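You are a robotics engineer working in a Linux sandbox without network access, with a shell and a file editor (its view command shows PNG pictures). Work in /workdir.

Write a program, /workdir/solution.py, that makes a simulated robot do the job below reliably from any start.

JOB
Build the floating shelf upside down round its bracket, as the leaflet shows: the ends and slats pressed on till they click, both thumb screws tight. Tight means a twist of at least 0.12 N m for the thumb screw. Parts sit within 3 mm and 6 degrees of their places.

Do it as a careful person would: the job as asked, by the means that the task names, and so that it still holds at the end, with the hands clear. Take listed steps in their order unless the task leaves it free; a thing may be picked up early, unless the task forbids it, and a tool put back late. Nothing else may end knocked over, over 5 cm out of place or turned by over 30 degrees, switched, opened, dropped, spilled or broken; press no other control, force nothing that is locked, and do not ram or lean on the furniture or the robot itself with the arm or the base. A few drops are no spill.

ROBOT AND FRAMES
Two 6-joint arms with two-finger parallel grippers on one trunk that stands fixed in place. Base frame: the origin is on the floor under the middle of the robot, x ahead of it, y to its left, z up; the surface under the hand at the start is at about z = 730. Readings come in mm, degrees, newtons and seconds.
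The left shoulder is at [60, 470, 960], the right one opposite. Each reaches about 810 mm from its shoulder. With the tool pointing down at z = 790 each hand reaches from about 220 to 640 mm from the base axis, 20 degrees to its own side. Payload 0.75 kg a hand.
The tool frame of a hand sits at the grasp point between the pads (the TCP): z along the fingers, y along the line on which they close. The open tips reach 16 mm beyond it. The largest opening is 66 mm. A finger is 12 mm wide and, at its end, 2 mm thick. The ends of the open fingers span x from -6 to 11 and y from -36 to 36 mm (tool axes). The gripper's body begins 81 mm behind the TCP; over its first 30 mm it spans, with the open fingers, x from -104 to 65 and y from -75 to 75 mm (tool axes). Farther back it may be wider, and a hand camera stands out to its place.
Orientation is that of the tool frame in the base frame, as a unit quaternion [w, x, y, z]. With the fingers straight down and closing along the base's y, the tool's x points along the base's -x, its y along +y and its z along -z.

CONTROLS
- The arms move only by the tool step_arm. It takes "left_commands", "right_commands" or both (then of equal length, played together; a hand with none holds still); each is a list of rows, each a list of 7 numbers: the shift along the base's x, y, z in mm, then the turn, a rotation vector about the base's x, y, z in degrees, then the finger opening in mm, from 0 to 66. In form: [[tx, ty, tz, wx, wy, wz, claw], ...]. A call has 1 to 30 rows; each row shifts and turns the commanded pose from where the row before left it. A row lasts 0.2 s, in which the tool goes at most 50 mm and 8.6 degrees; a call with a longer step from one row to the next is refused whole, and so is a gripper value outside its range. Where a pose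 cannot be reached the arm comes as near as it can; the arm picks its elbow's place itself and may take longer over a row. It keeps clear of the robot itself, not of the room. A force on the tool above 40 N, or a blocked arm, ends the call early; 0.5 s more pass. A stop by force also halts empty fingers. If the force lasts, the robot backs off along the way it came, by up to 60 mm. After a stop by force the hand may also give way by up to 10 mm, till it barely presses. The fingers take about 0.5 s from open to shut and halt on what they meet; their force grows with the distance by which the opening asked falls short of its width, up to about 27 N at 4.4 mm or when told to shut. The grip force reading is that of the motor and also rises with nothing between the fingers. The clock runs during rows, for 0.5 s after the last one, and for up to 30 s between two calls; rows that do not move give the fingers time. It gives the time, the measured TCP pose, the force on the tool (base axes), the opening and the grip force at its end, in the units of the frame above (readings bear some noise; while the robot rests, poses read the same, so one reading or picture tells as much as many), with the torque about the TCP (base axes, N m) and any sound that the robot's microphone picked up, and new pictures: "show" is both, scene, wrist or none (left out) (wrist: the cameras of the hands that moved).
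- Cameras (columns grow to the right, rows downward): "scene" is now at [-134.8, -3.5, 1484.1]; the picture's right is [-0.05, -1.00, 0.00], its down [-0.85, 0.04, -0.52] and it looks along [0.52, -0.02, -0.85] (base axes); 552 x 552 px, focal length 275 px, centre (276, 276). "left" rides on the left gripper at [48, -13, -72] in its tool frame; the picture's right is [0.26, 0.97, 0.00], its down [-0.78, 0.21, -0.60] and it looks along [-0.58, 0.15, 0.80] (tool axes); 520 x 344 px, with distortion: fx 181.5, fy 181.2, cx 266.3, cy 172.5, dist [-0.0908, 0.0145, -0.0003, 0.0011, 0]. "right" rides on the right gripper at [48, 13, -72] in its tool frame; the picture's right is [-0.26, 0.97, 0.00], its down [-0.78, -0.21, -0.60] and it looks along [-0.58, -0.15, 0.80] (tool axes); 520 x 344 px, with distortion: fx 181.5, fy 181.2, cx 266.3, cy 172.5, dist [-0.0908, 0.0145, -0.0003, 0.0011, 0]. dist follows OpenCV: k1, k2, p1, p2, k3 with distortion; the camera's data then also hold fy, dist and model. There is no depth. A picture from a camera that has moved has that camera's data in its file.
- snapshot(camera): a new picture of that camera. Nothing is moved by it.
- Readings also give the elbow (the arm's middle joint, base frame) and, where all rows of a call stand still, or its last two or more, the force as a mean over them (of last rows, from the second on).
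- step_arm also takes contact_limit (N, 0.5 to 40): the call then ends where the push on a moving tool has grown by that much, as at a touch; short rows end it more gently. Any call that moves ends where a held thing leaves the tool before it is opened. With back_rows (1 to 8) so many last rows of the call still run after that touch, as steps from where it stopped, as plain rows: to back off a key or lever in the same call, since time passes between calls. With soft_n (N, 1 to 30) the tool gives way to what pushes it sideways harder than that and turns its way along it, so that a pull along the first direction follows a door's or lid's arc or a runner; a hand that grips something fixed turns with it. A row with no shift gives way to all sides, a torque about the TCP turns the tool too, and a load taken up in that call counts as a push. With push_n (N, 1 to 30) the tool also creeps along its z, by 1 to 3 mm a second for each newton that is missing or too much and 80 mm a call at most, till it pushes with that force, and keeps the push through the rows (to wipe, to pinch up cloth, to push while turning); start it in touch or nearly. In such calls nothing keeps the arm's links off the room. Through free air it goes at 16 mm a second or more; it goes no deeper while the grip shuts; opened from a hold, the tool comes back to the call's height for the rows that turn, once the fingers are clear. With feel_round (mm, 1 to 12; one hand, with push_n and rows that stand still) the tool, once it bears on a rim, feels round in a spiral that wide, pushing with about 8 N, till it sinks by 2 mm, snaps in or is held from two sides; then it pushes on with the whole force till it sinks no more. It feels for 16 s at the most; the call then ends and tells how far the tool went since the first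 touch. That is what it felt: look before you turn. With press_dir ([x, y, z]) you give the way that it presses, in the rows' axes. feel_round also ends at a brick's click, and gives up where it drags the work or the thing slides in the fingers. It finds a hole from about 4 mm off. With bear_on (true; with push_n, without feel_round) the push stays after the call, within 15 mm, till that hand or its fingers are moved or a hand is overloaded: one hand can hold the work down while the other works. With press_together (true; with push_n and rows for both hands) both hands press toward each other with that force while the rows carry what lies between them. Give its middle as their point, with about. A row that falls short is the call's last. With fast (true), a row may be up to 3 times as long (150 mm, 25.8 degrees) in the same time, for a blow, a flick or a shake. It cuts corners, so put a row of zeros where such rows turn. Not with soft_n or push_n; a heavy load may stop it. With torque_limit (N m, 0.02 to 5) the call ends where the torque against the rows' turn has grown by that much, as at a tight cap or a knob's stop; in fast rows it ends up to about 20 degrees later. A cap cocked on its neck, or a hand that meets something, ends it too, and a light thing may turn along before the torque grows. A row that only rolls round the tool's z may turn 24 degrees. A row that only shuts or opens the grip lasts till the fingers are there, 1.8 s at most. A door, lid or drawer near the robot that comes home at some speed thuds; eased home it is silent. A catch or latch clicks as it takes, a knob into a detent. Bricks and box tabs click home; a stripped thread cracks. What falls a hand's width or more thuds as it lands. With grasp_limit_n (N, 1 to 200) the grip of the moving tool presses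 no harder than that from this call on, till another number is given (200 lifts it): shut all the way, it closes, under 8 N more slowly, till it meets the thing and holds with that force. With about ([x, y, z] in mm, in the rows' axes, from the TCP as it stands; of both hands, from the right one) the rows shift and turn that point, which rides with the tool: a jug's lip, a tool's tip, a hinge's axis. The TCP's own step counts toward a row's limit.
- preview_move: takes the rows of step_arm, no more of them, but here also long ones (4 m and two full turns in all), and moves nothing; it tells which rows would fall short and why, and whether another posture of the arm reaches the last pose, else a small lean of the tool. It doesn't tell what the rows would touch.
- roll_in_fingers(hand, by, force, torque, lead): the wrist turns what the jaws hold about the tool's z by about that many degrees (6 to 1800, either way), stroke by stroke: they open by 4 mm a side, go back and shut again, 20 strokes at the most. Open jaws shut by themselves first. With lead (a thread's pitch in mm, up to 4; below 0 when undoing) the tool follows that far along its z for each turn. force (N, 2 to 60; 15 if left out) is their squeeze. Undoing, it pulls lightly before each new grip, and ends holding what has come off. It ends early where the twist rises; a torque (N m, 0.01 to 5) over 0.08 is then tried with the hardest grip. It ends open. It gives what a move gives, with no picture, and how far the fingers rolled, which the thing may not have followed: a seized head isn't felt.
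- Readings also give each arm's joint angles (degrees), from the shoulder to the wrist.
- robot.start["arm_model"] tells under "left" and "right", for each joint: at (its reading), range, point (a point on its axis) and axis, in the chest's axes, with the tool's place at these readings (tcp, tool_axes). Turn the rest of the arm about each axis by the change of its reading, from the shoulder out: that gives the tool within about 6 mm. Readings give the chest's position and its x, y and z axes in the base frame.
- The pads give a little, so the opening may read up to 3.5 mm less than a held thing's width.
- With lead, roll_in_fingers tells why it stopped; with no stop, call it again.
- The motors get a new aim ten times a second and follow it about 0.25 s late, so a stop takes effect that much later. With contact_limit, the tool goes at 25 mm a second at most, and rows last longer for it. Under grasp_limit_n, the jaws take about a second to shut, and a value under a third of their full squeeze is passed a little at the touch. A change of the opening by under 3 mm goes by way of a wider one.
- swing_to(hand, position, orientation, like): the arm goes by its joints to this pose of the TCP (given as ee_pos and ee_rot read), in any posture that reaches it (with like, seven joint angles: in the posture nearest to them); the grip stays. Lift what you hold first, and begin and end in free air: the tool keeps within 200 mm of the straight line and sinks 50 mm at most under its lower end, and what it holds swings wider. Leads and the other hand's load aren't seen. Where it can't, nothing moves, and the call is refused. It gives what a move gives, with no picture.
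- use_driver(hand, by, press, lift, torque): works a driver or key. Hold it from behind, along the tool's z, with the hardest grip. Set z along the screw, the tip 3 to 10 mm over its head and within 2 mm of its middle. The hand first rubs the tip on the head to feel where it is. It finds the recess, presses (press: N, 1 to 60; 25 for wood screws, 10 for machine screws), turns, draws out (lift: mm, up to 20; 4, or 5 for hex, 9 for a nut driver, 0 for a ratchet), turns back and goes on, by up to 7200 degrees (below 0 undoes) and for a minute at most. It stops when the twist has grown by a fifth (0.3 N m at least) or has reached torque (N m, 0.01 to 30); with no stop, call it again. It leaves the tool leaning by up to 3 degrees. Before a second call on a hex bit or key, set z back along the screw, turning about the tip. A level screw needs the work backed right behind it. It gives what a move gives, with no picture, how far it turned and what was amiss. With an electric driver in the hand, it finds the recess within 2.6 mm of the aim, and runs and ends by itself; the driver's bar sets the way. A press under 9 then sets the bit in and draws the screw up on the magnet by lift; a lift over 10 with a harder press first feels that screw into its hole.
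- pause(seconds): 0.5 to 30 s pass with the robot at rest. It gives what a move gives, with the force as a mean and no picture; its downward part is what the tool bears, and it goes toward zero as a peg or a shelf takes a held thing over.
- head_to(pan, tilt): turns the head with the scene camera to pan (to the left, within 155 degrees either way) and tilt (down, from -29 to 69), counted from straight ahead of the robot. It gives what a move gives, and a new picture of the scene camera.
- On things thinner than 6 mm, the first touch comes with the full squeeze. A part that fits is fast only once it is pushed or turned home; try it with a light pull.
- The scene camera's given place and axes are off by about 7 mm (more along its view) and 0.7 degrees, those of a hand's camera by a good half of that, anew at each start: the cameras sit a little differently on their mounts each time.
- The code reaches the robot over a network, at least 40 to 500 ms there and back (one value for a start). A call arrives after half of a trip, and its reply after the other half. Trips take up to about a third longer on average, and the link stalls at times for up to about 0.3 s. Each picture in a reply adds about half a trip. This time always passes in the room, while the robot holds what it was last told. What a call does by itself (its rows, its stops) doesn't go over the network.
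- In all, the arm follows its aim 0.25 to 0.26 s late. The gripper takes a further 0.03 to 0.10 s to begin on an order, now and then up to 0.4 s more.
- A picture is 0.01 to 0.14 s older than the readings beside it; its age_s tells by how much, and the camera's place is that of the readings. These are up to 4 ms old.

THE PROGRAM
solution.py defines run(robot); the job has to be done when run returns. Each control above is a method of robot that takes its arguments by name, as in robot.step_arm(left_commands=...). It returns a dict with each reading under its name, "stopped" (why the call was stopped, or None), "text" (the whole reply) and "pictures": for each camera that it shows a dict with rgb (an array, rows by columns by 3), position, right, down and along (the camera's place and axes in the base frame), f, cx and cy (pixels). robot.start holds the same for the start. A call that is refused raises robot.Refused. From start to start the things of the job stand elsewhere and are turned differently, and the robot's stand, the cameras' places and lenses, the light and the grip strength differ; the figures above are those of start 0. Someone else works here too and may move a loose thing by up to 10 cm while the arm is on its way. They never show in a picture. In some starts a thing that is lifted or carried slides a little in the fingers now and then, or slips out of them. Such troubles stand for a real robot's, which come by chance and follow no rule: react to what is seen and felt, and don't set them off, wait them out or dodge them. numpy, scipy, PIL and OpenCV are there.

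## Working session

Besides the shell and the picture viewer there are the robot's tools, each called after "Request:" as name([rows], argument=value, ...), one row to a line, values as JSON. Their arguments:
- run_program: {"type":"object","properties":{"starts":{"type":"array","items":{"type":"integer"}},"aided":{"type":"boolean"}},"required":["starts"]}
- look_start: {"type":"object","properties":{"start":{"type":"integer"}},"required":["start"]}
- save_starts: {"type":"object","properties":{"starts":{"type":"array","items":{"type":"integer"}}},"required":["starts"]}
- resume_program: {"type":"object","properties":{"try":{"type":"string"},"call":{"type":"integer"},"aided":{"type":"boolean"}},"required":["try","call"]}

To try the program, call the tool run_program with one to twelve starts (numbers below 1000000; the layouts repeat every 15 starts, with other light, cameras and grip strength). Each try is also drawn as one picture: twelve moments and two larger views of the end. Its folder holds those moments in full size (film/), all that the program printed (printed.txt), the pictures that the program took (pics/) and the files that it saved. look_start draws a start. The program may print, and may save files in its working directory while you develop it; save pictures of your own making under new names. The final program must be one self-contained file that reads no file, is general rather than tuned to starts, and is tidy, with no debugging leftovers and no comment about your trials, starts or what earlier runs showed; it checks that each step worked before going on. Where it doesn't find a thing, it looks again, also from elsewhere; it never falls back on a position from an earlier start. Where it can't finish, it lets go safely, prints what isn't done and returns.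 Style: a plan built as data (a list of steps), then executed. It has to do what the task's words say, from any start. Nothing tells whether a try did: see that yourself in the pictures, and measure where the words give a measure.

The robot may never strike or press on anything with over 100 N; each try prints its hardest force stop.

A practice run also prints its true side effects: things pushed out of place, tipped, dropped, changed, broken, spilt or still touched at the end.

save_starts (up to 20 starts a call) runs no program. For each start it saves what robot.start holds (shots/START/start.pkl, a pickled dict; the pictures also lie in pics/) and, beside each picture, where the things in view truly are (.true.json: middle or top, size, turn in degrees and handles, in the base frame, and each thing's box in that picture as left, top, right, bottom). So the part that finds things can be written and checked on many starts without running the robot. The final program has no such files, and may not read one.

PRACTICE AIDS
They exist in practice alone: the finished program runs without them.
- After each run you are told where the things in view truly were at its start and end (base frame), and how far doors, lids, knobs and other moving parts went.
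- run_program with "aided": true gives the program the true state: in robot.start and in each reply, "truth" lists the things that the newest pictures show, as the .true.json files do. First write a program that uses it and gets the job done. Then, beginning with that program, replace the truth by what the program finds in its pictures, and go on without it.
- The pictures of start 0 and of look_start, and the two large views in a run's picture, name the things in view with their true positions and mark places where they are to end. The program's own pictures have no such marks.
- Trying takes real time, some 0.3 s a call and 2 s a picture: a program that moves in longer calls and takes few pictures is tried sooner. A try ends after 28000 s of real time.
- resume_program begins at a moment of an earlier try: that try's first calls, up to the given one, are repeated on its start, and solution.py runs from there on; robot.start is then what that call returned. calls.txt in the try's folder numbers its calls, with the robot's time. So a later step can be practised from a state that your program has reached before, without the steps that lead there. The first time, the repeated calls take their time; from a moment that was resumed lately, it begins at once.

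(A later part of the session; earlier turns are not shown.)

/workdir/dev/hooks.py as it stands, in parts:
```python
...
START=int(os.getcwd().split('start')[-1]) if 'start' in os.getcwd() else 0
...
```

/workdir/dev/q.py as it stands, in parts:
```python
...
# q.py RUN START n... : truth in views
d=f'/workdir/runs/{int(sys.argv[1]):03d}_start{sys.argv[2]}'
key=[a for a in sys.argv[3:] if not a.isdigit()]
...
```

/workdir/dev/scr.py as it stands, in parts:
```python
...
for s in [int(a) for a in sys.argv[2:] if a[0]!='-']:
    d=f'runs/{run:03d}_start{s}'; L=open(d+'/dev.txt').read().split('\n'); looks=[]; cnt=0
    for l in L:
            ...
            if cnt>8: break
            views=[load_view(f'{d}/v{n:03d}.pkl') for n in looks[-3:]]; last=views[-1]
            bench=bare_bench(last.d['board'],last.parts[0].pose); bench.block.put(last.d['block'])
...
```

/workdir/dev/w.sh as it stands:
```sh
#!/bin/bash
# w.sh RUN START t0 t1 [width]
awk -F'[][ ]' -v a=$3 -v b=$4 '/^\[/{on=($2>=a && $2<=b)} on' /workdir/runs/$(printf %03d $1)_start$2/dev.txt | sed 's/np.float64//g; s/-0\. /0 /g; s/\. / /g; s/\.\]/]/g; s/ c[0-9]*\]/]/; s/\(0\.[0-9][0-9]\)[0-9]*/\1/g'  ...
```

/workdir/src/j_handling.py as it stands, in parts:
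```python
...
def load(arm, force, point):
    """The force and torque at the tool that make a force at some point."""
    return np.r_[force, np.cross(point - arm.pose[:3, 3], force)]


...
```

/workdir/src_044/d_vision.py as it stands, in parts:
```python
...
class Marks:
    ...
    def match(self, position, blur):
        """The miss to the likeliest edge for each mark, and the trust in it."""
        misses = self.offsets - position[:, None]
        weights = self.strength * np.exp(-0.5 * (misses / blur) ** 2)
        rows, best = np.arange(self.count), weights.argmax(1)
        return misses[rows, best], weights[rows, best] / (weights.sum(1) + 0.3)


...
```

```bash
cd /workdir; dev/w.sh 45 2002 1116 1290 200 | cut -c1-220 | head -50
```

```text
[1116] STEP put the left thumb screw in
[1116] LEG thumb screw 30.10 left Stop [-8 0 32 175 0 44] [474.51 43.23 787] -3.40
[1134]  look 199 l 0.1s [-0.1 -0.2 -0.5 0.1 -0.1 -0.1] P0.00/0 B0.22/131 thumb screw:0.85/19[0.9 -1.4 0.5 0 -0.4 -0.1] E[13.8 -0.6 -0.2] t41.2/42
[1136]  look 200 l 0.1s [-0.8 -0.3 -0.4 0 -0.1 -0.1] P0.00/0 B0.18/100 thumb screw:0.71/26[-0.2 0.6 -0.2 -0.2 -0.2 0.1] E[14.1 -1.3 -0.2] t41.1/42
[1138]  look 201 l 0.1s [-0.4 0 -0.3 0 0 -0] P0.00/0 B0.22/101 thumb screw:0.56/32[-0.2 -0.4 -0.1 -0.1 -0.1 0.1] E[14.4 -0.9 -0.1] t41.0/42
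[1138]  look 202 l 0.1s [-0.2 0 0.1 0 0 0] P0.00/0 B0.23/100 thumb screw:0.64/30[0.1 -0.4 0.1 -0.8 -0.5 0.7] E[15.1 0.2 0] t40.4/42
[1147] at thumb screw [-0.81 -0.45 -1.46 0.17 -0.06 0.01]
[1148] width 21.20 28.80
[1151]  look 203 l 0.1s [-0.5 -0.4 -0.1 0 0 -0] P0.00/0 B0.03/108 thumb screw:0.73/32[0.3 0.1 0 0 0 -0] E[15.3 -0.4 0.6] t39.1/40
[1161]  look 204 r 0.1s [-0.8 0.4 0.2 0.1 -0.1 0.1] P0.77/201 B0.54/346 
[1165]  look 205 r 0.1s [-0.2 -0.5 -0.7 0.3 0.2 0.1] P0.73/110 B0.74/199 
[1169]  look 206 r 0.1s [-0.1 0.2 0.5 -0.3 -0.1 -0] P0.65/103 B0.70/269 
[1169] confirm [0.34 0.36 0.36 0.42 0.4 0.69 0.7 0.69 0.2 0.23 0.19 0.19 0.14]
[1181]  look 207 l 0.3s [0.9 -0.4 1.2 -0.2 0.2 0.2] P0.78/160 B0.49/172 panel:0.78/160[0.4 -1.6 0 0 0 0.1] E[9.8 2.9 0] t0.0/0 thumb screw:0.64/32[2.1 -0.2 -0.6 0.2 0.4 -0.1] E[13.2 3.6 0] t0.6/4
[1183]  look 208 l 0.3s [0.3 0 0 -0.1 0.1 0.1] P0.80/154 B0.54/104 panel:0.80/154[0.3 0.4 0 0 0 -0] E[10.1 3.3 0] t0.0/0 thumb screw:0.67/32[0.1 0 0 -0.1 -0.1 0] E[12.7 3.9 -0.3] t0.2/4
[1185]  look 209 l 0.3s [0.1 0 0.1 0 0.1 0.1] P0.80/139 B0.53/98 panel:0.80/139[0 0 0 0 0 -0.1] E[10.1 3.3 0] t0.0/0 thumb screw:0.59/32[0 0 0 0 -0.1 0] E[13.5 3.3 -0.1] t0.2/4
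[1187] hover [0 0 3] [-0.65 1.27 4.16]
[1189]  bear [0 0] 1.50 [-1 0.7 1.3 0.1 0.3 0.2] t(461,38,804)y-175t4 t(454,-182,783)y-126t0
[1190]  bear [0 0] 1.50 [-0.4 0.6 -1.6 0 0.1 -0.2] t(461,38,801)y-175t4 t(454,-182,783)y-126t0
[1192]  bear [0 0] 1.50 [-0.3 0.8 -1.9 -0.2 0.1 0.1] t(461,38,801)y-175t4 t(454,-182,783)y-126t0
[1194]  bear [0.4 -0.69] 1.50 [-0.2 1.4 -4.8 0 0.1 0.2] t(462,38,798)y-175t4 t(454,-182,783)y-126t0
[1195]  look 210 l 0.2s [-0.2 -0.1 -0.1 0 0.1 0.1] P0.78/113 B0.53/89 thumb screw:0.58/33[-0.1 0.1 0 0.1 0 0] E[13.3 2.9 0] t0.4/4
[1200]  bear (0, 0) 1 [-0.2 0.8 -14.1 -0.1 0 0.1] t(462,37,789)y-177t0 t(454,-182,783)y-126t0
[1204]  look 211 l 0.3s [0.3 -0.2 0.4 0 0.1 -0] P0.83/166 B0.50/150 panel:0.83/166[0.2 -0.7 0 0 0 0.1] E[10.4 3.6 0] t0.0/0
[1204]  look 212 l 0.2s [0.2 0 -0.2 0 0.1 -0] P0.82/165 B0.51/151 thumb screw:0.97/34[0 0 3.9 -0.2 -0.1 0] E[12.8 4.6 1.4] t0.2/0
[1204] FINAL thumb screw [-0.04 0 3.91 -0.19 -0.13 0] high 3.95 ((0.97), 34)
[1204] STEP tighten the left thumb screw
[1221]  look 213 l 0.3s [0.6 -1 -0.1 0.2 0.1 0.2] P0.85/60 B0.50/257 panel:0.85/60[-0.6 -1.4 0 0 0 0] E[9.7 2.4 0] t0.0/0
[1221]  look 214 l 0.1s [0.1 -0.2 0 0.1 0 0.1] P0.87/61 B0.53/255 thumb screw:0.71/40[0 0 -0.3 0 0 0] E[12.3 3.1 1.2] t0.0/0
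[1221] depth 12.35 ((0.70), 40) s(462,37,789)y-177t0 s(454,-182,783)y-126t0 p(490,-74,763)y-92t0
[1225]  look 215 l 0.2s [-0.2 -0.1 0 0.1 0 0.1] P0.85/68 B0.64/231 panel:0.85/68[0.4 -0.2 0 0 0 -0.1] E[10.1 2.2 0] t0.0/0
[1225]  look 216 l 0.2s [-0.1 -0.2 0.7 0.1 0 0.1] P0.64/67 B0.75/234 thumb screw:0.64/48[0 0 -0.5 0 0 0] E[13.9 3.4 0.6] t0.0/0
[1225] depth 12.87 ((0.64), 48) s(462,37,789)y-177t0 s(454,-182,783)y-126t0 p(490,-74,763)y-92t0
[1231] grip [0.52 0.52 1.45 0.1 0.13 -0.14]
[1236] stroke False 159.53 [0.07 -0.08 0.04] 21.40
[1241]  look 217 l 0.2s [0.2 -0.5 0 0.3 0.1 0.1] P0.84/67 B0.58/231 panel:0.84/67[1.2 0 0 0 0 0.2] E[10.3 2.3 0] t0.0/0
[1241]  look 218 l 0.2s [0.1 -0.2 0.2 0.1 0 0] P0.86/67 B0.61/230 thumb screw:0.66/49[0 0 -0.6 0 0 0] E[12.9 2.3 1] t0.0/0
[1241] depth 13.46 ((0.66), 49) s(464,38,788)y-137t0 s(454,-182,783)y-126t0 p(491,-74,763)y-93t0
[1245] grip [0.94 0.78 -1.37 0.04 -0.03 -0.18]
[1250] stroke False 158.93 [0.1 0.07 0.01] 20.70
[1255]  look 219 l 0.3s [0.5 -0.6 -0.1 0.3 0.1 0] P0.85/66 B0.60/220 panel:0.85/66[0.3 -0.3 0 0 0 -0] E[10.4 1.9 0] t0.0/0
[1255]  look 220 l 0.2s [0.2 -0.1 -0.1 0.1 0 0.1] P0.90/67 B0.63/220 thumb screw:0.68/49[0 0 -1.1 0 0 0] E[13.4 2.1 0.9] t0.0/0
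[1255] depth 14.57 ((0.67), 49) s(464,38,787)y-96t0 s(454,-182,783)y-127t0 p(491,-74,763)y-93t0
[1259] grip [0.62 1.23 1.04 -0.08 -0.21 -0.25]
[1264]  >> step_arm heard: pop
[1264] stroke False 159.31 [0.23 0.09 0.04] 21.60
[1269]  look 221 l 0.3s [0.1 -0.3 0.3 0.3 0 0.1] P0.85/67 B0.57/223 panel:0.85/67[0.9 0.8 0 0 0 -0.1] E[10.1 1.7 0] t0.0/0
[1269]  look 222 l 0.2s [0.1 -0.1 0.4 0.1 0 0.1] P0.91/66 B0.64/221 thumb screw:0.66/49[0 0 -0.8 0 0 0] E[12.8 3.2 -0.9] t0.0/0
[1269] depth 15.36 ((0.66), 49) s(466,38,788)y-55t0 s(454,-181,784)y-127t0 p(492,-73,763)y-93t0
[1277] grip [0.81 -0.3 -1.63 -0.04 0.28 0.07]
```

```bash
cd /workdir; cat > dev/brk.py <<'E'
import pickle,glob,sys,numpy as np,re
# brk.py RUN START: the bracket against the panel, by truth, over the views
d=f'runs/{int(sys.argv[1]):03d}_start{sys.argv[2]}'; last=None; T={}
for l in open(d+'/dev.txt'):
    if m:=re.match(r'\[(\d+) c\d+\]  look (\d+) ',l): T[int(m[2])]=int(m[1])
for n in sorted(T):
    t=pickle.load(open(f'{d}/v{n:03d}.pkl','rb'))['truth'] or []
    b=[x for x in t if 'bracket' in x['name']]; p=[x for x in t if 'panel' in x['name']]
    if b and p:
        a=np.radians(p[0]['yaw']+90); R=np.array([[np.cos(a),np.sin(a)],[-np.sin(a),np.cos(a)]]); o=R@(np.subtract(b[0]['centre'],p[0]['centre'])[:2])
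        cur=(round(o[0]),round(o[1]),b[0]['centre'][2],b[0]['yaw']-p[0]['yaw'])
        if abs(o[0])<40 and (last is None or np.abs(np.subtract(cur,last)).max()>1.1): print(n,T[n],cur,end=' | '); last=cur
print()
E
for s in 2001 2002 61 62 70 72 2008; do python dev/brk.py 45 $s; done; grep -E '\] (slide|FINAL bracket)' runs/045_start200[12]/dev.txt | cut -c1-200
```

```text
120 899 (-33, -1, 767.0, 1.0) | 121 903 (-24, 0, 766.0, 1.0) | 122 906 (-17, 0, 765.0, 1.0) | 123 909 (-10, 0, 765.0, 1.0) | 124 912 (-8, 0, 765.0, 1.0) | 126 922 (-6, 0, 764.0, 1.0) | 131 955 (-9, 0, 764.0, -1.0) | 195 1566 (-11, 0, 764.0, -2.0) | 223 1745 (-9, -1, 764.0, -1.0) | 224 1763 (-9, 1, 764.0, -1.0) | 226 1795 (-14, 0, 765.0, -4.0) | 
126 713 (-34, -1, 767.0, 0.0) | 127 715 (-24, 1, 766.0, 0.0) | 128 717 (-16, 1, 766.0, 0.0) | 129 719 (-11, 0, 765.0, 0.0) | 130 721 (-7, 0, 765.0, 0.0) | 225 1298 (-9, -1, 764.0, -1.0) | 242 1428 (-14, -1, 765.0, 1.0) | 249 1480 (-19, -1, 765.0, 4.0) | 
122 644 (-31, -2, 766.0, 1.0) | 123 646 (-25, -2, 766.0, 1.0) | 124 649 (-17, -1, 765.0, 1.0) | 125 651 (-10, -2, 765.0, 0.0) | 126 653 (-7, -2, 765.0, 0.0) | 224 1229 (-9, -1, 764.0, 0.0) | 
128 836 (-34, 1, 768.0, 0.0) | 129 839 (-25, 1, 767.0, 0.0) | 130 842 (-17, 0, 766.0, 0.0) | 131 844 (-12, 1, 765.0, 0.0) | 132 846 (-8, 1, 766.0, 0.0) | 134 854 (-7, 0, 764.0, 0.0) | 
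120 836 (-34, -1, 766.0, 0.0) | 121 839 (-26, 0, 766.0, 0.0) | 122 842 (-17, 0, 765.0, -1.0) | 123 845 (-12, -1, 765.0, 0.0) | 124 847 (-9, -1, 765.0, 0.0) | 125 849 (-7, -1, 765.0, -1.0) | 144 990 (-5, -1, 764.0, 0.0) | 192 1404 (-6, 1, 764.0, 0.0) | 232 1694 (-8, 0, 764.0, 0.0) | 
120 846 (-31, 1, 767.0, 1.0) | 121 848 (-27, 1, 767.0, 1.0) | 122 851 (-17, 1, 766.0, 0.0) | 123 854 (-11, 1, 765.0, 1.0) | 124 856 (-8, 1, 765.0, 0.0) | 126 865 (-6, 0, 764.0, 0.0) | 204 1380 (-8, 1, 764.0, 0.0) | 
189 1110 (-31, -2, 768.0, 0.0) | 190 1112 (-25, -1, 767.0, 0.0) | 191 1114 (-17, -1, 767.0, 0.0) | 192 1116 (-11, -1, 766.0, 0.0) | 193 1118 (-8, -2, 766.0, 0.0) | 196 1128 (-7, 0, 764.0, 0.0) | 288 1674 (-9, 0, 764.0, 1.0) | 
runs/045_start2001/dev.txt:[899 c443] slide -25 [-25.87 0.15 2.81 0.11 2.2 0.03] b(461,-71,767)y-91t2 p(494,-71,763)y-92t0
runs/045_start2001/dev.txt:[903 c445] slide -17 [-17.69 0.65 2.34 0.01 2.22 0.39] b(469,-70,766)y-91t2 p(494,-71,763)y-92t0
runs/045_start2001/dev.txt:[906 c447] slide -9 [-10.24 1.07 1.14 -0.06 2.36 0.28] b(477,-70,765)y-91t2 p(494,-71,763)y-92t0
runs/045_start2001/dev.txt:[909 c449] slide -3 [-3.54 0.57 0.98 0.16 2.35 0.15] b(483,-71,765)y-91t2 p(494,-71,763)y-92t0
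runs/045_start2001/dev.txt:[912 c451] slide 0 [-0.83 0.1 1.32 0.11 2.47 0.31] b(486,-71,765)y-91t2 p(494,-71,763)y-92t0
runs/045_start2001/dev.txt:[914 c453] slide 0 [-0.36 0.1 1.21 0.16 2.49 0.26] b(487,-71,765)y-91t2 p(494,-71,763)y-92t0
runs/045_start2001/dev.txt:[922 c459] FINAL bracket [0.59 0.05 -1.21 0.08 2.15 0.02] high 0.87 (np.float64(0.8851824844691888), 231)
runs/045_start2002/dev.txt:[713 c442] slide -25 [-27.45 -0.55 2.47 0.05 2.08 0.3] b(461,-72,767)y-91t2 p(495,-72,763)y-91t0
runs/045_start2002/dev.txt:[715 c444] slide -17 [-17.76 0.75 1.81 0.29 2.01 0.44] b(471,-71,766)y-91t2 p(495,-72,763)y-91t0
runs/045_start2002/dev.txt:[717 c446] slide -9 [-9.11 1.04 1.16 -0.04 2.17 0.23] b(479,-71,766)y-91t2 p(496,-72,763)y-91t0
runs/045_start2002/dev.txt:[719 c448] slide -3 [-3.51 0.29 0.83 -0.05 2.6 0.05] b(485,-72,765)y-91t2 p(496,-72,763)y-91t0
runs/045_start2002/dev.txt:[721 c450] slide 0 [-0.2 -0.39 0.39 -0.1 2.89 -0.12] b(489,-72,765)y-91t2 p(496,-72,763)y-91t0
runs/045_start2002/dev.txt:[728 c456] FINAL bracket [0.79 0.02 -0.91 0.03 1.16 -0.11] high 0.18 (np.float64(0.8434693788030898), 228)
```

```bash
cd /workdir; wc -l src/*; cat src/m_plan.py
```

```text
   122 src/a_math.py
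   126 src/b_shapes.py
    51 src/c_parts.py
   245 src/d_vision.py
    61 src/e_kinematics.py
   191 src/f_arm.py
   197 src/g_scene.py
   338 src/h_planning.py
   418 src/i1_finding.py
   155 src/i2_looking.py
   250 src/j_handling.py
   416 src/k_seating.py
   227 src/m_plan.py
  2797 total
# ---------------------------------------------------------------- the plan

PANEL_X, TRIES = 16.0, 8
PRESSES = {END: [((0, 0, 32), 0)]}
PRESSES.update({shape: [((x, 0, 6), rub) for rub in (0, 3, 5) for x in (150, -150)] for shape in SLATS})


def reach_cost(bench, place):
    """How hard the work is for the arms with the panel in a pose."""
    total, bush_costs = 0, []
    for step in PLAN:
        if step.act is fit:
            part = next(part for part in bench.kit if part.name == step.name)
            costs = np.array([Stop(bench, part, place @ seat, True).costs for seat in alike(part.shape, step.seat)])
            costs += [grasp.cost for grasp in GRASPS[part.shape]]
            if step.how is seat_slat:
                costs += Stop(bench, part, part.pose).costs
            total += min(costs.min(), 40)
            bush_costs += [costs.min((0, 2)).sum()] * (part.shape is SCREW)
    return total + min(bush_costs) + 2 * winding_cost(bench, place)


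def winding_cost(bench, place):
    """The strain of holding the tool straight over each thumb screw, with the panel in a pose."""
    tools = [np.array(alike(SCREW, place @ bush @ shift(z=20) @ DOWN)) for bush in BUSHES.values()]
    return sum(min(strain(arm, each).min() for arm in bench.arms) for each in tools)


def lane_to(bench, target, part):
    """What must be free of a part for the panel to slide to a pose, and for the hands to work there."""
    margin = {END: 16, SCREW: 16, RIB: 4, SPAR: 4}.get(part.shape, 1)
    return [Body(PANEL.surround(margin), [Link(between(bench.panel.pose, target, share))]) for share in (0.1, 0.5, 1)]


def panel_target(bench):
    """Where on the board the panel is best reached, with the fewest things in its way."""
    options = [bench.board.pose @ shift(PANEL_X, y) for y in range(-30, 61, 5)]
    costs = [reach_cost(bench, place) + 1.5 * sum(in_zone(part, lane_to(bench, place, part)) for part in bench.loose())
             for place in options]
    say('targets', np.round(costs, 1))
    return options[np.argmin(costs)]


def perched(bench):
    """The thumb screws that hang on the edge of their block, from where they may fall and roll out of reach."""
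    necks = {part: carry(inverse(bench.block.pose) @ part.pose, [18 * Z]) for part in bench.loose("thumb screw")}
    return [part for part, neck in necks.items()
            if tilt(part.pose) < 30 and BLOCK.clearance(neck)[0] < 9 and norm((neck - BLOCK_HOLES)[:, :2]).min() > 6]


def secure_screw(bench, _):
    if not (leg := way_out(bench, perched(bench)[0], [])):
        raise Trouble("there is no other place for the thumb screw")
    move(bench, leg)


def screws_are_safe(bench, step):
    return bench.tries[step.what] > 1 or not perched(bench)


def panel_is_sure(bench, _):
    return not (bench.knocked and bench.panel.found)


def panel_is_near(bench, step):
    if bench.target is None:
        return False
    begun = any(part.seat is not None for part in bench.kit)
    miss = gap(bench.target, bench.panel.pose)
    if (begun and bench.tries[step.what] > 2) or any(part.shape is SLAT and part.fast for part in bench.kit):
        return True
    return norm(miss[:2]) < 9 + 9 * begun and abs(miss[5]) < 4 + 4 * begun and winding_cost(bench, bench.panel.pose) < np.inf


def bring_panel(bench, _):
    if bench.target is None:
        bench.target = panel_target(bench)
    for part in bench.loose():
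        clear(bench, lane_to(bench, bench.target, part), [part])
    drag(bench, bench.target)


def lies_in(bench, part, seat):
    """Whether a part lies in a seat, or a slat near enough to be slid there."""
    misses = carry(part.pose, part.shape.corners) - carry(seat_for(bench, part, seat), part.shape.corners)
    slack = 7 if part.shape in SLATS else 2.5
    return not part.misfit and norm(misses[:, :2]).max() < slack and abs(misses[:, 2]).max() < slack + 1


def settle(bench, part, seat):
    """Takes a part to be in a seat. One that has yet to click stays as high as it was seen."""
    part.put(part.pose if part.shape in PRESSES and not part.fast else seat_for(bench, part, seat), bench.panel)
    part.seat = seat


def fit(bench, step):
    """Brings a part to its seat and seats it, unless it lies there already. What has clicked stays."""
    part = next((part for part in bench.loose(step.name) if lies_in(bench, part, step.seat)), None)
    if part is None:
        job = Seating(bench, *fetch(bench, step.name, step.seat, step.lift))
        part = job.part
        try:
            step.how(job)
        finally:
            if job.clicked and part.shape in PRESSES:
                part.fast = True
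                settle(bench, part, step.seat)
                if job.arm.held:
                    let_go(bench, job.arm, bench.panel)
    settle(bench, part, step.seat)


def press_home(bench, step):
    """Presses on a part till it clicks, or is found to have clicked before."""
    part = bench.part_in(step.seat)
    clicked = any(press(bench, part, *way) for way in PRESSES[part.shape])
    part.fast = clicked or bench.clicks > sum(other.fast and other.shape in PRESSES for other in bench.kit)
    if not part.fast:
        part.seat, part.misfit = None, True
        raise Trouble(f"the {part.name} did not click")
    settle(bench, part, step.seat)


def is_fitted(bench, step):
    return bench.part_in(step.seat) is not None


def is_fast(bench, step):
    return is_fitted(bench, step) and bench.part_in(step.seat).fast


Step = collections.namedtuple("Step", "what act done name seat how lift", defaults=(None, None, None, 0.0))
ACROSS = turn(Z, 90)
END_SEATS = {"right": shift(-4, DOWELS[0], 10), "left": shift(-4, DOWELS[1], 10)}
SLAT_SEATS = {"plain slat": shift(24, 0, 42) @ ACROSS, "drilled slat": shift(-32, 0, 42) @ ACROSS}
BUSHES = {"right": shift(-32, ARMS[0], 48), "left": shift(-32, ARMS[1], 48)}
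PLAN = [
    Step("find the board and the panel", lambda bench, _: get_bearings(bench), lambda bench, _: bench.surveyed),
    Step("make sure of the panel's place", lambda bench, _: confirm_panel(bench), panel_is_sure),
    Step("find the parts", lambda bench, _: find_missing(bench), lambda bench, _: not bench.missing()),
    Step("stand the thumb screws safely", secure_screw, screws_are_safe),
    Step("slide the panel within reach of both hands", bring_panel, panel_is_near),
    *[Step(f"set the {side} rib in its groove", fit, is_fitted, "rib", shift(-4, y, 5), seat_rib)
      for side, y in zip(("right", "middle", "left"), GROOVES)],
    Step("set the spar across the ribs", fit, is_fitted, "spar", shift(-4, 0, 10) @ ACROSS, seat_spar),
    *[step for side, seat in END_SEATS.items() for step in (
        Step(f"set the {side} end on its dowels", fit, is_fitted, "end", seat, seat_end),
        Step(f"press the {side} end till it clicks", press_home, is_fast, "end", seat))],
    Step("slide the bracket through the spar", fit, is_fitted, "bracket", shift(-8.5, 0, 10.3), seat_bracket),
    *[step for name, seat in SLAT_SEATS.items() for step in (
        Step(f"set the {name} on its dowels", fit, is_fitted, name, seat, seat_slat, 7.0),
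        Step(f"press the {name} till it clicks", press_home, is_fast, name, seat))],
    *[step for side, seat in BUSHES.items() for step in (
        Step(f"put the {side} thumb screw in", fit, is_fitted, "thumb screw", seat, seat_screw, -THREAD_START),
        Step(f"tighten the {side} thumb screw", tighten, is_fast, "thumb screw", seat))],
]


def free_hand(bench, arm):
    """Gets a hand empty and clear after some trouble. A part that it still holds is put back."""
    part = arm.held
    arm.send([], rest=3)
    if part and not holds(arm, part.grasp.width):
        arm.held = None
        part.lose()
    if arm.held and part is not bench.panel and part.refuge is not None:
        refuge, part.refuge = part.refuge, None
        if arm.pose[2, 3] < BOARD_Z + 100:
            lift(bench, arm)
        put_down(bench, arm, refuge)
    elif arm.pose[2, 3] < BOARD_Z + 90 or arm.held:
        let_go(bench, arm)


def recover(bench):
    """Frees the hands. One that has come up to the other's part draws back first."""
    for arm in sorted(bench.arms, key=lambda arm: arm.held is not None):
        for _ in range(3):
            try:
                if not arm.held and norm((arm.pose - arm.other.pose)[:3, 3]) < 2 * STAND_OFF:
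                    arm.grip(arm.width + 16)
                    arm.glide(arm.pose @ shift(z=-STAND_OFF / 2), 8)
                    park(bench, arm)
                free_hand(bench, arm)
                arm.opening = FULL_OPENING
                park(bench, arm)
                arm.pin_command()
                break
            except Exception as trouble:
                print("While freeing a hand:", trouble)
                say('TROUBLE2', trouble, '' if isinstance(trouble, Trouble) else traceback.format_exc())


def next_step(bench):
    for part in bench.unsteady():
        if part.absences > 1:
            say('ABSENT', part.name)
            part.lose()
            bench.knocked = True
    return next((step for step in PLAN if not step.done(bench, step)), None)


def run(robot):
    bench = Bench(robot)
    tries = bench.tries
    for _ in range(4 * len(PLAN)):
        step, bench.leg = next_step(bench), None
        if step is None or tries[step.what] == TRIES:
            break
        say('STEP', step.what)
        try:
            step.act(bench, step)
            tries[step.what] = 0 if step.done(bench, step) else tries[step.what] + 1
        except Exception as trouble:
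            print(f"Could not {step.what}: {trouble}")
            say('TROUBLE', step.what, trouble, '' if isinstance(trouble, Trouble) else traceback.format_exc())
            tries[step.what] += 1
            bench.failed_legs += [bench.leg] if bench.leg else []
            bench.knocked |= bench.leg is not None or step.seat is not None
            recover(bench)
    for arm in bench.arms:
        try:
            park(bench, arm)
        except Trouble as trouble:
            print("While clearing the hands:", trouble)
    undone = [step.what for step in PLAN if not step.done(bench, step)]
    print("Not done: " + "; ".join(undone) if undone else "The shelf is built, and both thumb screws are tight.")
```

```bash
cd /workdir; cat src/k_seating.py
```

```text
# ---------------------------------------------------------------- seating parts on the panel

MOUTH = -51.5


class Seating:
    """Moves a held part near its seat on the panel, or on another base.

    Offsets are in the seat's axes, with x and y counted away from the arm's shoulder. Dips are the
    angles by which the far end and the far side of the part hang low.
    """

    def __init__(self, bench, arm, seat, base=None):
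        self.bench, self.arm, self.part, self.seat, self.clicks = bench, arm, arm.held, seat, bench.clicks
        self.base = base or bench.panel
        way = outward(arm, self.place) @ self.place[:3, :3]
        self.signs, self.out = np.where(way < -1e-3, -1, 1), abs(way)
        self.signs[2] = 1
        self.side = np.cross(Z, self.out)

    @property
    def place(self):
        return self.base.pose @ self.seat

    @property
    def offset(self):
        return gap(self.place, self.part.pose)[:3] * self.signs

    @property
    def clicked(self):
        return self.bench.clicks > self.clicks

    def tool(self, offset, dips=(0, 0)):
        angles = -self.signs[1] * dips[1], self.signs[0] * dips[0], 0
        return tool_for(self.arm, self.place @ twist(np.r_[self.signs * offset, angles]))

    def check(self, size=1.3):
        if self.base is self.bench.panel:
            return self.bench.check(self.arm, self.base, size)
        return self.bench.look(self.arm, {self.base: self.base.level_spread(2, 0.7)})

    def arrive(self, tool):
        travel(self.bench, self.arm, tool, 10)
        check_grip(self.part, self.check())

    def hover(self, offset, dips=(0, 0), above=32):
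        """Comes down to an offset, with looks on the way."""
        slope = Z - 0.2 * self.out
        self.arrive(self.tool(offset + above * slope, dips))
        for height in (16, 7):
            self.arm.glide(self.tool(offset + height * slope, dips), 4)
            self.check()
        self.arm.glide(self.tool(offset, dips), 4)
        say('hover', offset, self.offset)

    def bear(self, spots, force, dips=(0, 0)):
        """Passes over some spots while bearing down. Tells how far the part sank."""
        height = self.offset[2]
        self.arm.through([self.tool(np.r_[spot[:2], height], dips) for spot in spots],
                         push=load(self.arm, -force * Z, self.part.pose[:3, 3]))
        say(' bear', spots[-1][:2], force, (gap(self.place, self.part.pose) * np.r_[self.signs, 1, 1, 1]).round(1), tru(self.arm, self.part.name[:4]))
        return height - self.offset[2]

    def sweep(self, rim, dips, way, dither, back=2.2):
        """Creeps along a way with a low corner bearing on the rim, and levels the part as it sinks in."""
        along, share, sunk = -back, 1.0, self.bear([-back * way] * 3, 3, dips)
        for _ in range(20):
            inside = self.offset[2] < rim - 2.2
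            share = max(0.0, share - 0.34 * inside)
            step = 0.8 * (sunk < 1 or share > 0)
            spots = [(along + step * k / 6) * way + np.sin(k * np.pi / 3) * dither for k in range(1, 7)]
            along, sunk = along + step, self.bear(spots, 3 + 1.5 * inside, np.multiply(dips, share))
            if self.clicked or along > 5 or (share == 0 and sunk < 1 and self.offset[2] < 2.5):
                break

    def leave(self, force=1.0, dips=(0, 0)):
        """Eases the load and lets go. Gives how far the part's corners are then from their places."""
        self.bear([self.offset] * 2, force, dips)
        let_go(self.bench, self.arm, self.base)
        self.part.fast = self.clicked
        return self.inspect()

    def inspect(self, spread=None):
        """Looks for the part in its seat, and gives how far its corners are from their places."""
        part = self.part
        left = part.link.value
        part.put(self.place, self.base)
        self.check()
        view = self.bench.look(self.arm, {part: spread or (0.8, 0.4, 2, 0.3, 100 / part.shape.high[0], 0.3)})
        if part.shape in SLATS and not part.fast:
            self.bench.refit(view, part, part.level_spread(4, 1.2, 2, 1.2))
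        misses = carry(part.link.value, part.shape.corners) - carry(self.seat, part.shape.corners)
        say('FINAL', part.name, gap(self.seat, part.link.value), 'high', misses[:, 2].max(), agreement([view], part))
        if agreement([view], part)[0] < 0.48 and not part.fast:
            part.link.value = left
            part.lose()
            raise Trouble(f"the {part.name} is not seen in its place")
        return misses


def lowest(part, dips):
    """How far a part's low corner hangs under the middle of its foot."""
    return np.radians(dips) @ part.shape.high[:2]


def seat_for(bench, part, seat):
    """The pose in a seat that is nearest to a part's own. A screw keeps its depth."""
    seat = min(alike(part.shape, bench.panel.pose @ seat), key=lambda each: norm(gap(each, part.pose)[3:]))
    return seat @ shift(z=gap(seat, part.pose)[2].clip(-22, -10) * (part.shape is SCREW))


def press(bench, part, spot, rub):
    """Presses on a spot of a part with shut fingers, and tells whether a click was heard.

    With rub, the spot is first slid to its place and round it that far, for a hole to find its dowel.
    """
    panel, clicks = bench.panel, bench.clicks
    point = carry(inverse(panel.pose) @ seat_for(bench, part, part.seat), spot)
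    tools = np.array([shift(*point) @ turn(Z, way) @ turn(Y, lean) @ DOWN @ shift(-3.5, 0, -16.3)
                      for way in range(0, 360, 15) for lean in (0, 10, -10, 20, -20)])
    costs = np.array([strain(arm, panel.pose @ tools) + 30 * (1 + tools[:, 2, 2]) for arm in bench.arms])
    side, index = np.unravel_index(costs.argmin(), costs.shape)
    arm, strokes = bench.arms[side], [(np.zeros((3, 3)), force) for force in (5, 9, 14, 20)]
    park(bench, arm.other)
    travel(bench, arm, moved(panel.pose @ tools[index], 40 * Z), 8)
    bench.check(arm, panel)
    if rub:
        bench.look(arm, {part: part.level_spread(3, 0.8, 2, 0.6)})
        aside = (carry(part.pose, spot) - carry(panel.pose, point)) * (1, 1, 0)
        strokes[:0] = [(spots, 4) for spots in ([aside] * 3, np.linspace(aside, -0.2 * aside, 6),
                                                ring(0, 0, 0, rub / 2, 8), ring(0, 0, 0, rub, 10))]
        say('rub', spot, aside, gap(seat_for(bench, part, part.seat), part.pose), tru(arm, 'slat', 'panel'))
    tool = panel.pose @ tools[index]
    arm.grip(0)
    arm.glide(moved(tool, strokes[0][0][0] + (8 if rub else 4) * Z), 4)
    for spots, force in strokes:
        if bench.clicks == clicks:
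            arm.through([moved(tool, each + Z * (arm.pose - tool)[2, 3]) for each in spots],
                        push=load(arm, -force * Z, carry(panel.pose, point)))
            say('press', force, (arm.pose - tool)[:3, 3], tru(arm, 'slat', 'panel'))
    arm.through([arm.pose] * 2)
    arm.glide(moved(arm.pose, 45 * Z), 6)
    arm.grip(FULL_OPENING)
    bench.check(arm, panel)
    return bench.clicks > clicks


def seat_rib(job):
    rim = 5 + lowest(job.part, (3, 3))
    job.hover((rim + 3) * Z - 2.8 * job.out, (3, 3))
    job.sweep(rim, (3, 3), job.out, 2.5 * job.side)
    job.bear([job.offset + 1.0 * X] * 3, 5)
    job.part.misfit = job.leave()[:, 2].max() > 3
    if job.part.misfit:
        raise Trouble("the rib rides on the rim of its groove")


def seat_spar(job):
    """Pecks till the spar's notches take the ribs, then slides it along them into theirs.

    It is never slid lengthwise while it bears on the ribs, for that would roll them over.
    """
    job.hover(np.array([0, -5, 35.0]))
    for tried, x in enumerate(np.resize([0, 0.7, -0.7, 0, 1.4, -1.4, 0.4, 2.1, -2.1], 27)):
        if tried:
            job.arm.glide(job.tool((x, -5, 42)), 4)
            if tried % 3 == 0:
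                job.check()
            job.arm.glide(job.tool((x, -5, 35)), 3)
        stalls = 0
        while stalls < 2 and job.offset[2] > 25:
            stalls += job.bear([(x, -5)] * 2, 2.5 + stalls) < 1
        if job.offset[2] <= 25:
            break
    else:
        raise Trouble("the spar's notches did not take the ribs")
    for _ in range(8):
        if job.offset[2] < 15.5 or job.bear([(0, -4.5)] * 2, 4, (0, 2)) < 1:
            break
    job.sweep(14, (0, 2), Y, 0.8 * Y, 3.5)
    job.bear([(0, job.offset[1])] * 3, 6)
    if job.offset[2] > 6:
        raise Trouble("the ribs' notches did not take the spar")
    job.leave()


def seat_end(job):
    rim = 6 + lowest(job.part, (1, 2))
    job.hover((rim + 3) * Z - 2.8 * job.out, (1, 2), 40)
    job.sweep(rim, (1, 2), job.out, 2.5 * job.side)
    job.bear([job.offset] * 3, 8)
    if not job.clicked and job.offset[2] > 4:
        raise Trouble("the end did not find its dowels")
    job.leave()


class Threading:
    """Moves the held bracket by the tips of its arms. The first is the one that the hand's camera sees."""

    def __init__(self, job):
        self.job, self.arm = job, job.arm
        self.tips = np.array([(50, y, 16) for y in sorted(ARMS, key=lambda y: y * job.part.grasp.pose[1, 0])])

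    @property
    def reach(self):
        """How far each tip is past the mouth of its window."""
        return carry(inverse(self.job.place) @ self.job.part.pose, self.tips)[:, 0] - 50 - MOUTH

    def tool(self, depth, y=0.0, z=0.0, lag=0.0, rise=0.0):
        """Has the first tip so deep in its window, and the second behind and above it.

        Both tips point a little down, so an upper corner leads and is caught by a window that it passes.
        """
        swing = np.degrees([rise, 0, lag]) / (self.tips[1] - self.tips[0])[1] + np.interp(depth, (10, 20), (4, 2.5)) * Y
        first = self.tips[0] + (MOUTH + depth, y * np.sign(self.tips[0, 1]), z - 0.03 * max(depth, 0))
        return tool_for(self.arm, self.job.place @ pose(rotation_of(swing), first) @ shift(*-self.tips[0]))

    def rub(self, start, end, count):
        """Goes from one set of the tool's measures to another, wagging from side to side."""
        for depth, y, *rest in np.linspace(start, end, count):
            self.arm.through([self.tool(depth, y + side, *rest) for side in (0.7, -0.7, 0)], push=np.zeros(6))

    def goes_in(self, tip, least, tool):
        self.arm.glide(tool, 1.5, push=np.zeros(6))
        self.job.check(2.5)
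        say('bracket', tip, self.reach, gap(self.job.place, self.job.part.pose), tru(self.arm, 'bracket', 'panel'))
        return self.reach[tip] > least

    def first_tip(self, y):
        """Rubs the first tip up the spar's face. Tells whether it has found its window."""
        for depth, z in ((-9, 4), (-4, -3)):
            self.arm.glide(self.tool(depth, y - 2, z, 9, 2), 3)
            self.job.check()
        self.rub((1, y - 2, -3, 9, 2), (5, y + 1.2, 2, 9, 2), 9)
        return self.goes_in(0, 4, self.tool(8, y, 0, 9, 2))

    def second_tip(self, y, sweep):
        """Rubs the second tip up the spar's face, while the first stays in its window."""
        self.arm.glide(self.tool(9, y, 0, 10, -sweep), 2, push=np.zeros(6))
        self.rub((10, y, 0, 6, -sweep), (10, y, 0, 3, sweep - 1), 2 * sweep + 1)
        return self.goes_in(1, 5.5, self.tool(13, y, 0, 3))

    def slides_home(self):
        for x in (-25, -17, -9, -3, 0, 0, 0, 0):
            if x or abs(self.job.offset[0]) > 0.7:
                self.arm.glide(self.tool(x - MOUTH), 2)
                self.job.check()
                say('slide', x, gap(self.job.place, self.job.part.pose), tru(self.arm, 'bracket', 'panel'))
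            if self.reach.min() + MOUTH < x - 7:
                break
        return self.reach.min() + MOUTH > -3


def seat_bracket(job):
    """Feels for the spar's windows with one tip after the other, and slides the bracket in."""
    arm, bracket = job.arm, Threading(job)
    job.arrive(bracket.tool(-14, 0, 25, 9, 2))
    try:
        if not any(bracket.first_tip(y) and (bracket.second_tip(y, 5) or bracket.second_tip(-y, 7)) and bracket.slides_home()
                   for y in (0, 1, -1, 0.5, 2, -2)):
            raise Trouble("the bracket's arms did not go through the windows")
    except Trouble:
        if holds(arm, job.part.grasp.width):
            arm.glide(bracket.tool(-12), 3)
        raise
    job.leave()


def seat_slat(job):
    """Lowers a slat and rubs it round on its dowels. It would hide the shelf, so the first look is from aside."""
    dips = (0, -3.5)
    job.arrive(job.tool((0, -45, 50), dips))
    job.hover(np.array([0, -0.5, 8.0]), dips, 40)
    job.bear([(0, 0)] * 3, 2.5, dips)
    for radius in (1.2, 2.0, 2.8, 3.4, 1.0):
        if not job.clicked:
            job.bear((ring(0, 0, 0, radius, 8) - job.out) * (1, 0.65, 0), 3, dips)
    job.leave(2, dips)


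def sink_screw(job, depth):
    """Feels for a hole with the screw's tip, in wider circles till it sinks, lowers it in and lets go."""
    arm, radii, radius = job.arm, iter((0.8, 1.5, 2.2, 2.9, 3.6, 4.3, 5, 3.2, 1.5)), 0
    job.hover(3 * Z, above=40)
    for _ in range(16):
        if job.bear(ring(0, 0, 0, radius, 6 + int(radius)), 1.5) < 0.8:
            radius = next(radii, None)
        if job.offset[2] < -4.5 or radius is None:
            break
    if job.offset[2] <= -2:
        arm.glide(job.tool(-8 * Z), 1.5)
        job.bench.look(arm)
    if job.offset[2] > -4.5:
        raise Trouble("the thumb screw did not find its hole")
    for z in (-13, -depth):
        arm.glide(job.tool(z * Z), 1.5)
    job.bear([(0, 0)] * 2, 1)
    let_go(job.bench, arm, job.base)
    job.seat = job.seat @ shift(z=-depth)
    job.inspect((0.3, 0.3, 3.5, 1, 1, 0))


def seat_screw(job):
    sink_screw(job, THREAD_START + 2)


def stand_screw(bench, arm, hole, place):
    """Stands the held screw in a bush or in the block, turned as in a pose."""
    seat = hole.place @ turn(Z, heading(inverse(standing_in(hole)) @ place))
    sink_screw(Seating(bench, arm, seat, hole.base), min(hole.depth + 2, BLOCK_DEPTH - 1))


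# ---------------------------------------------------------------- tightening

STROKE, KNOB_OPENING = 160.0, 42.0
TIGHT, WRUNG = 0.13, (0.21, 0.19, 0.16)


class Winder:
    """Turns a thumb screw that stands in its bush, stroke by stroke, with the fingers straight down."""

    def __init__(self, bench, screw):
        self.bench, self.screw = bench, screw
        tools = np.array(alike(SCREW, screw.pose @ shift(z=37.5) @ DOWN))
        self.arm = min(bench.arms, key=lambda arm: strain(arm, tools).min())

    @property
    def depth(self):
        return (self.screw.seat - self.screw.link.value)[2, 3]

    def tool(self, roll, aside=0.0):
        joints = self.arm.joints_for(self.screw.pose @ shift(z=37.5) @ DOWN)
        if np.isnan(joints).any():
            raise Trouble("no hand reaches the thumb screw")
        return self.arm.true_pose(np.r_[joints[:5], roll]) @ shift(-aside)

    def approach(self):
        arm = self.arm
        park(self.bench, arm.other)
        travel(self.bench, arm, moved(self.tool(-STROKE), 35 * Z), 8)
        self.measure(2.5)
        arm.opening = KNOB_OPENING
        arm.glide(moved(self.tool(-STROKE), 8 * Z), 4)

    def measure(self, spread):
        self.bench.check(self.arm, self.bench.panel)
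        view = self.bench.look(self.arm, {self.screw: (0, 0, spread, 0, 0, 0)})
        say('depth', self.depth, agreement([view], self.screw), tru(self.arm, 'screw', 'panel'))

    def grip(self, aside=0.0, within=1.5):
        """Shuts the fingers on the knob, which may lie aside of the axis, where it fills more of the pads."""
        arm = self.arm
        self.measure(1)
        tool = self.tool(arm.joints[5], aside)
        if arm.miss(tool, 0) > within + 0.5:
            arm.go(tool, within, 3, lever=0, tries=6)
            arm.relax()
        say('grip', gap(tool, arm.pose))
        arm.grip(0)
        if not holds(arm, 22.4):
            raise Trouble("the fingers missed the thumb screw")

    def stroke(self):
        """Turns the screw on, and tells whether the twist has risen to that of a tight screw."""
        arm = self.arm
        self.grip()
        try:
            arm.roll_to(STROKE, 20 if self.depth < THREAD_END - 2 else 8, torque_limit=TIGHT)
            resists = False
        except Trouble:
            resists = "torque" in str(arm.reply["stopped"])
        say('stroke', resists, arm.joints[5], arm.torque, arm.width)
        arm.grip(KNOB_OPENING)
        arm.roll_to(-STROKE)
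        return resists

    def restart(self):
        """Lifts a screw that has dropped past the start of its thread, and lowers it upright."""
        self.grip()
        for depth in (THREAD_START - 5, THREAD_START + 2):
            self.screw.link.value = self.screw.seat @ shift(z=-depth)
            self.arm.glide(self.tool(self.arm.joints[5]), 1.5, rest=1)
        self.arm.grip(KNOB_OPENING)
        self.arm.relax()
        self.measure(3)

    def wring(self):
        """A stop by torque winds back, so the last turn runs on till the pads slip. Gives its twist."""
        arm = self.arm
        self.grip(3.5, 1.0)
        arm.roll_to(arm.aim[5] + 20, 2)
        reached = abs(arm.torque[2]) * holds(arm, 22.4)
        say('finish', reached, arm.torque, arm.width)
        arm.grip(KNOB_OPENING)
        arm.roll_to(-STROKE)
        return reached


def tighten(bench, step):
    winder, idle = Winder(bench, bench.part_in(step.seat)), 0
    winder.approach()
    if winder.depth > THREAD_END - 2 and not winder.screw.turned:
        winder.restart()
    for _ in range(20):
        winder.screw.turned = True
        if winder.stroke():
            winder.measure(1)
            winder.screw.fast = winder.depth > THREAD_END - 2 and any(winder.wring() > least for least in WRUNG)
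        idle = idle + 1 if winder.depth > THREAD_END - 1 else 0
        if winder.screw.fast or idle > 5:
            break
    winder.arm.glide(moved(winder.arm.pose, 45 * Z), 6)
    winder.arm.grip(FULL_OPENING)
    if not winder.screw.fast:
        winder.screw.turned = False
        raise Trouble("the thumb screw did not get tight")
```

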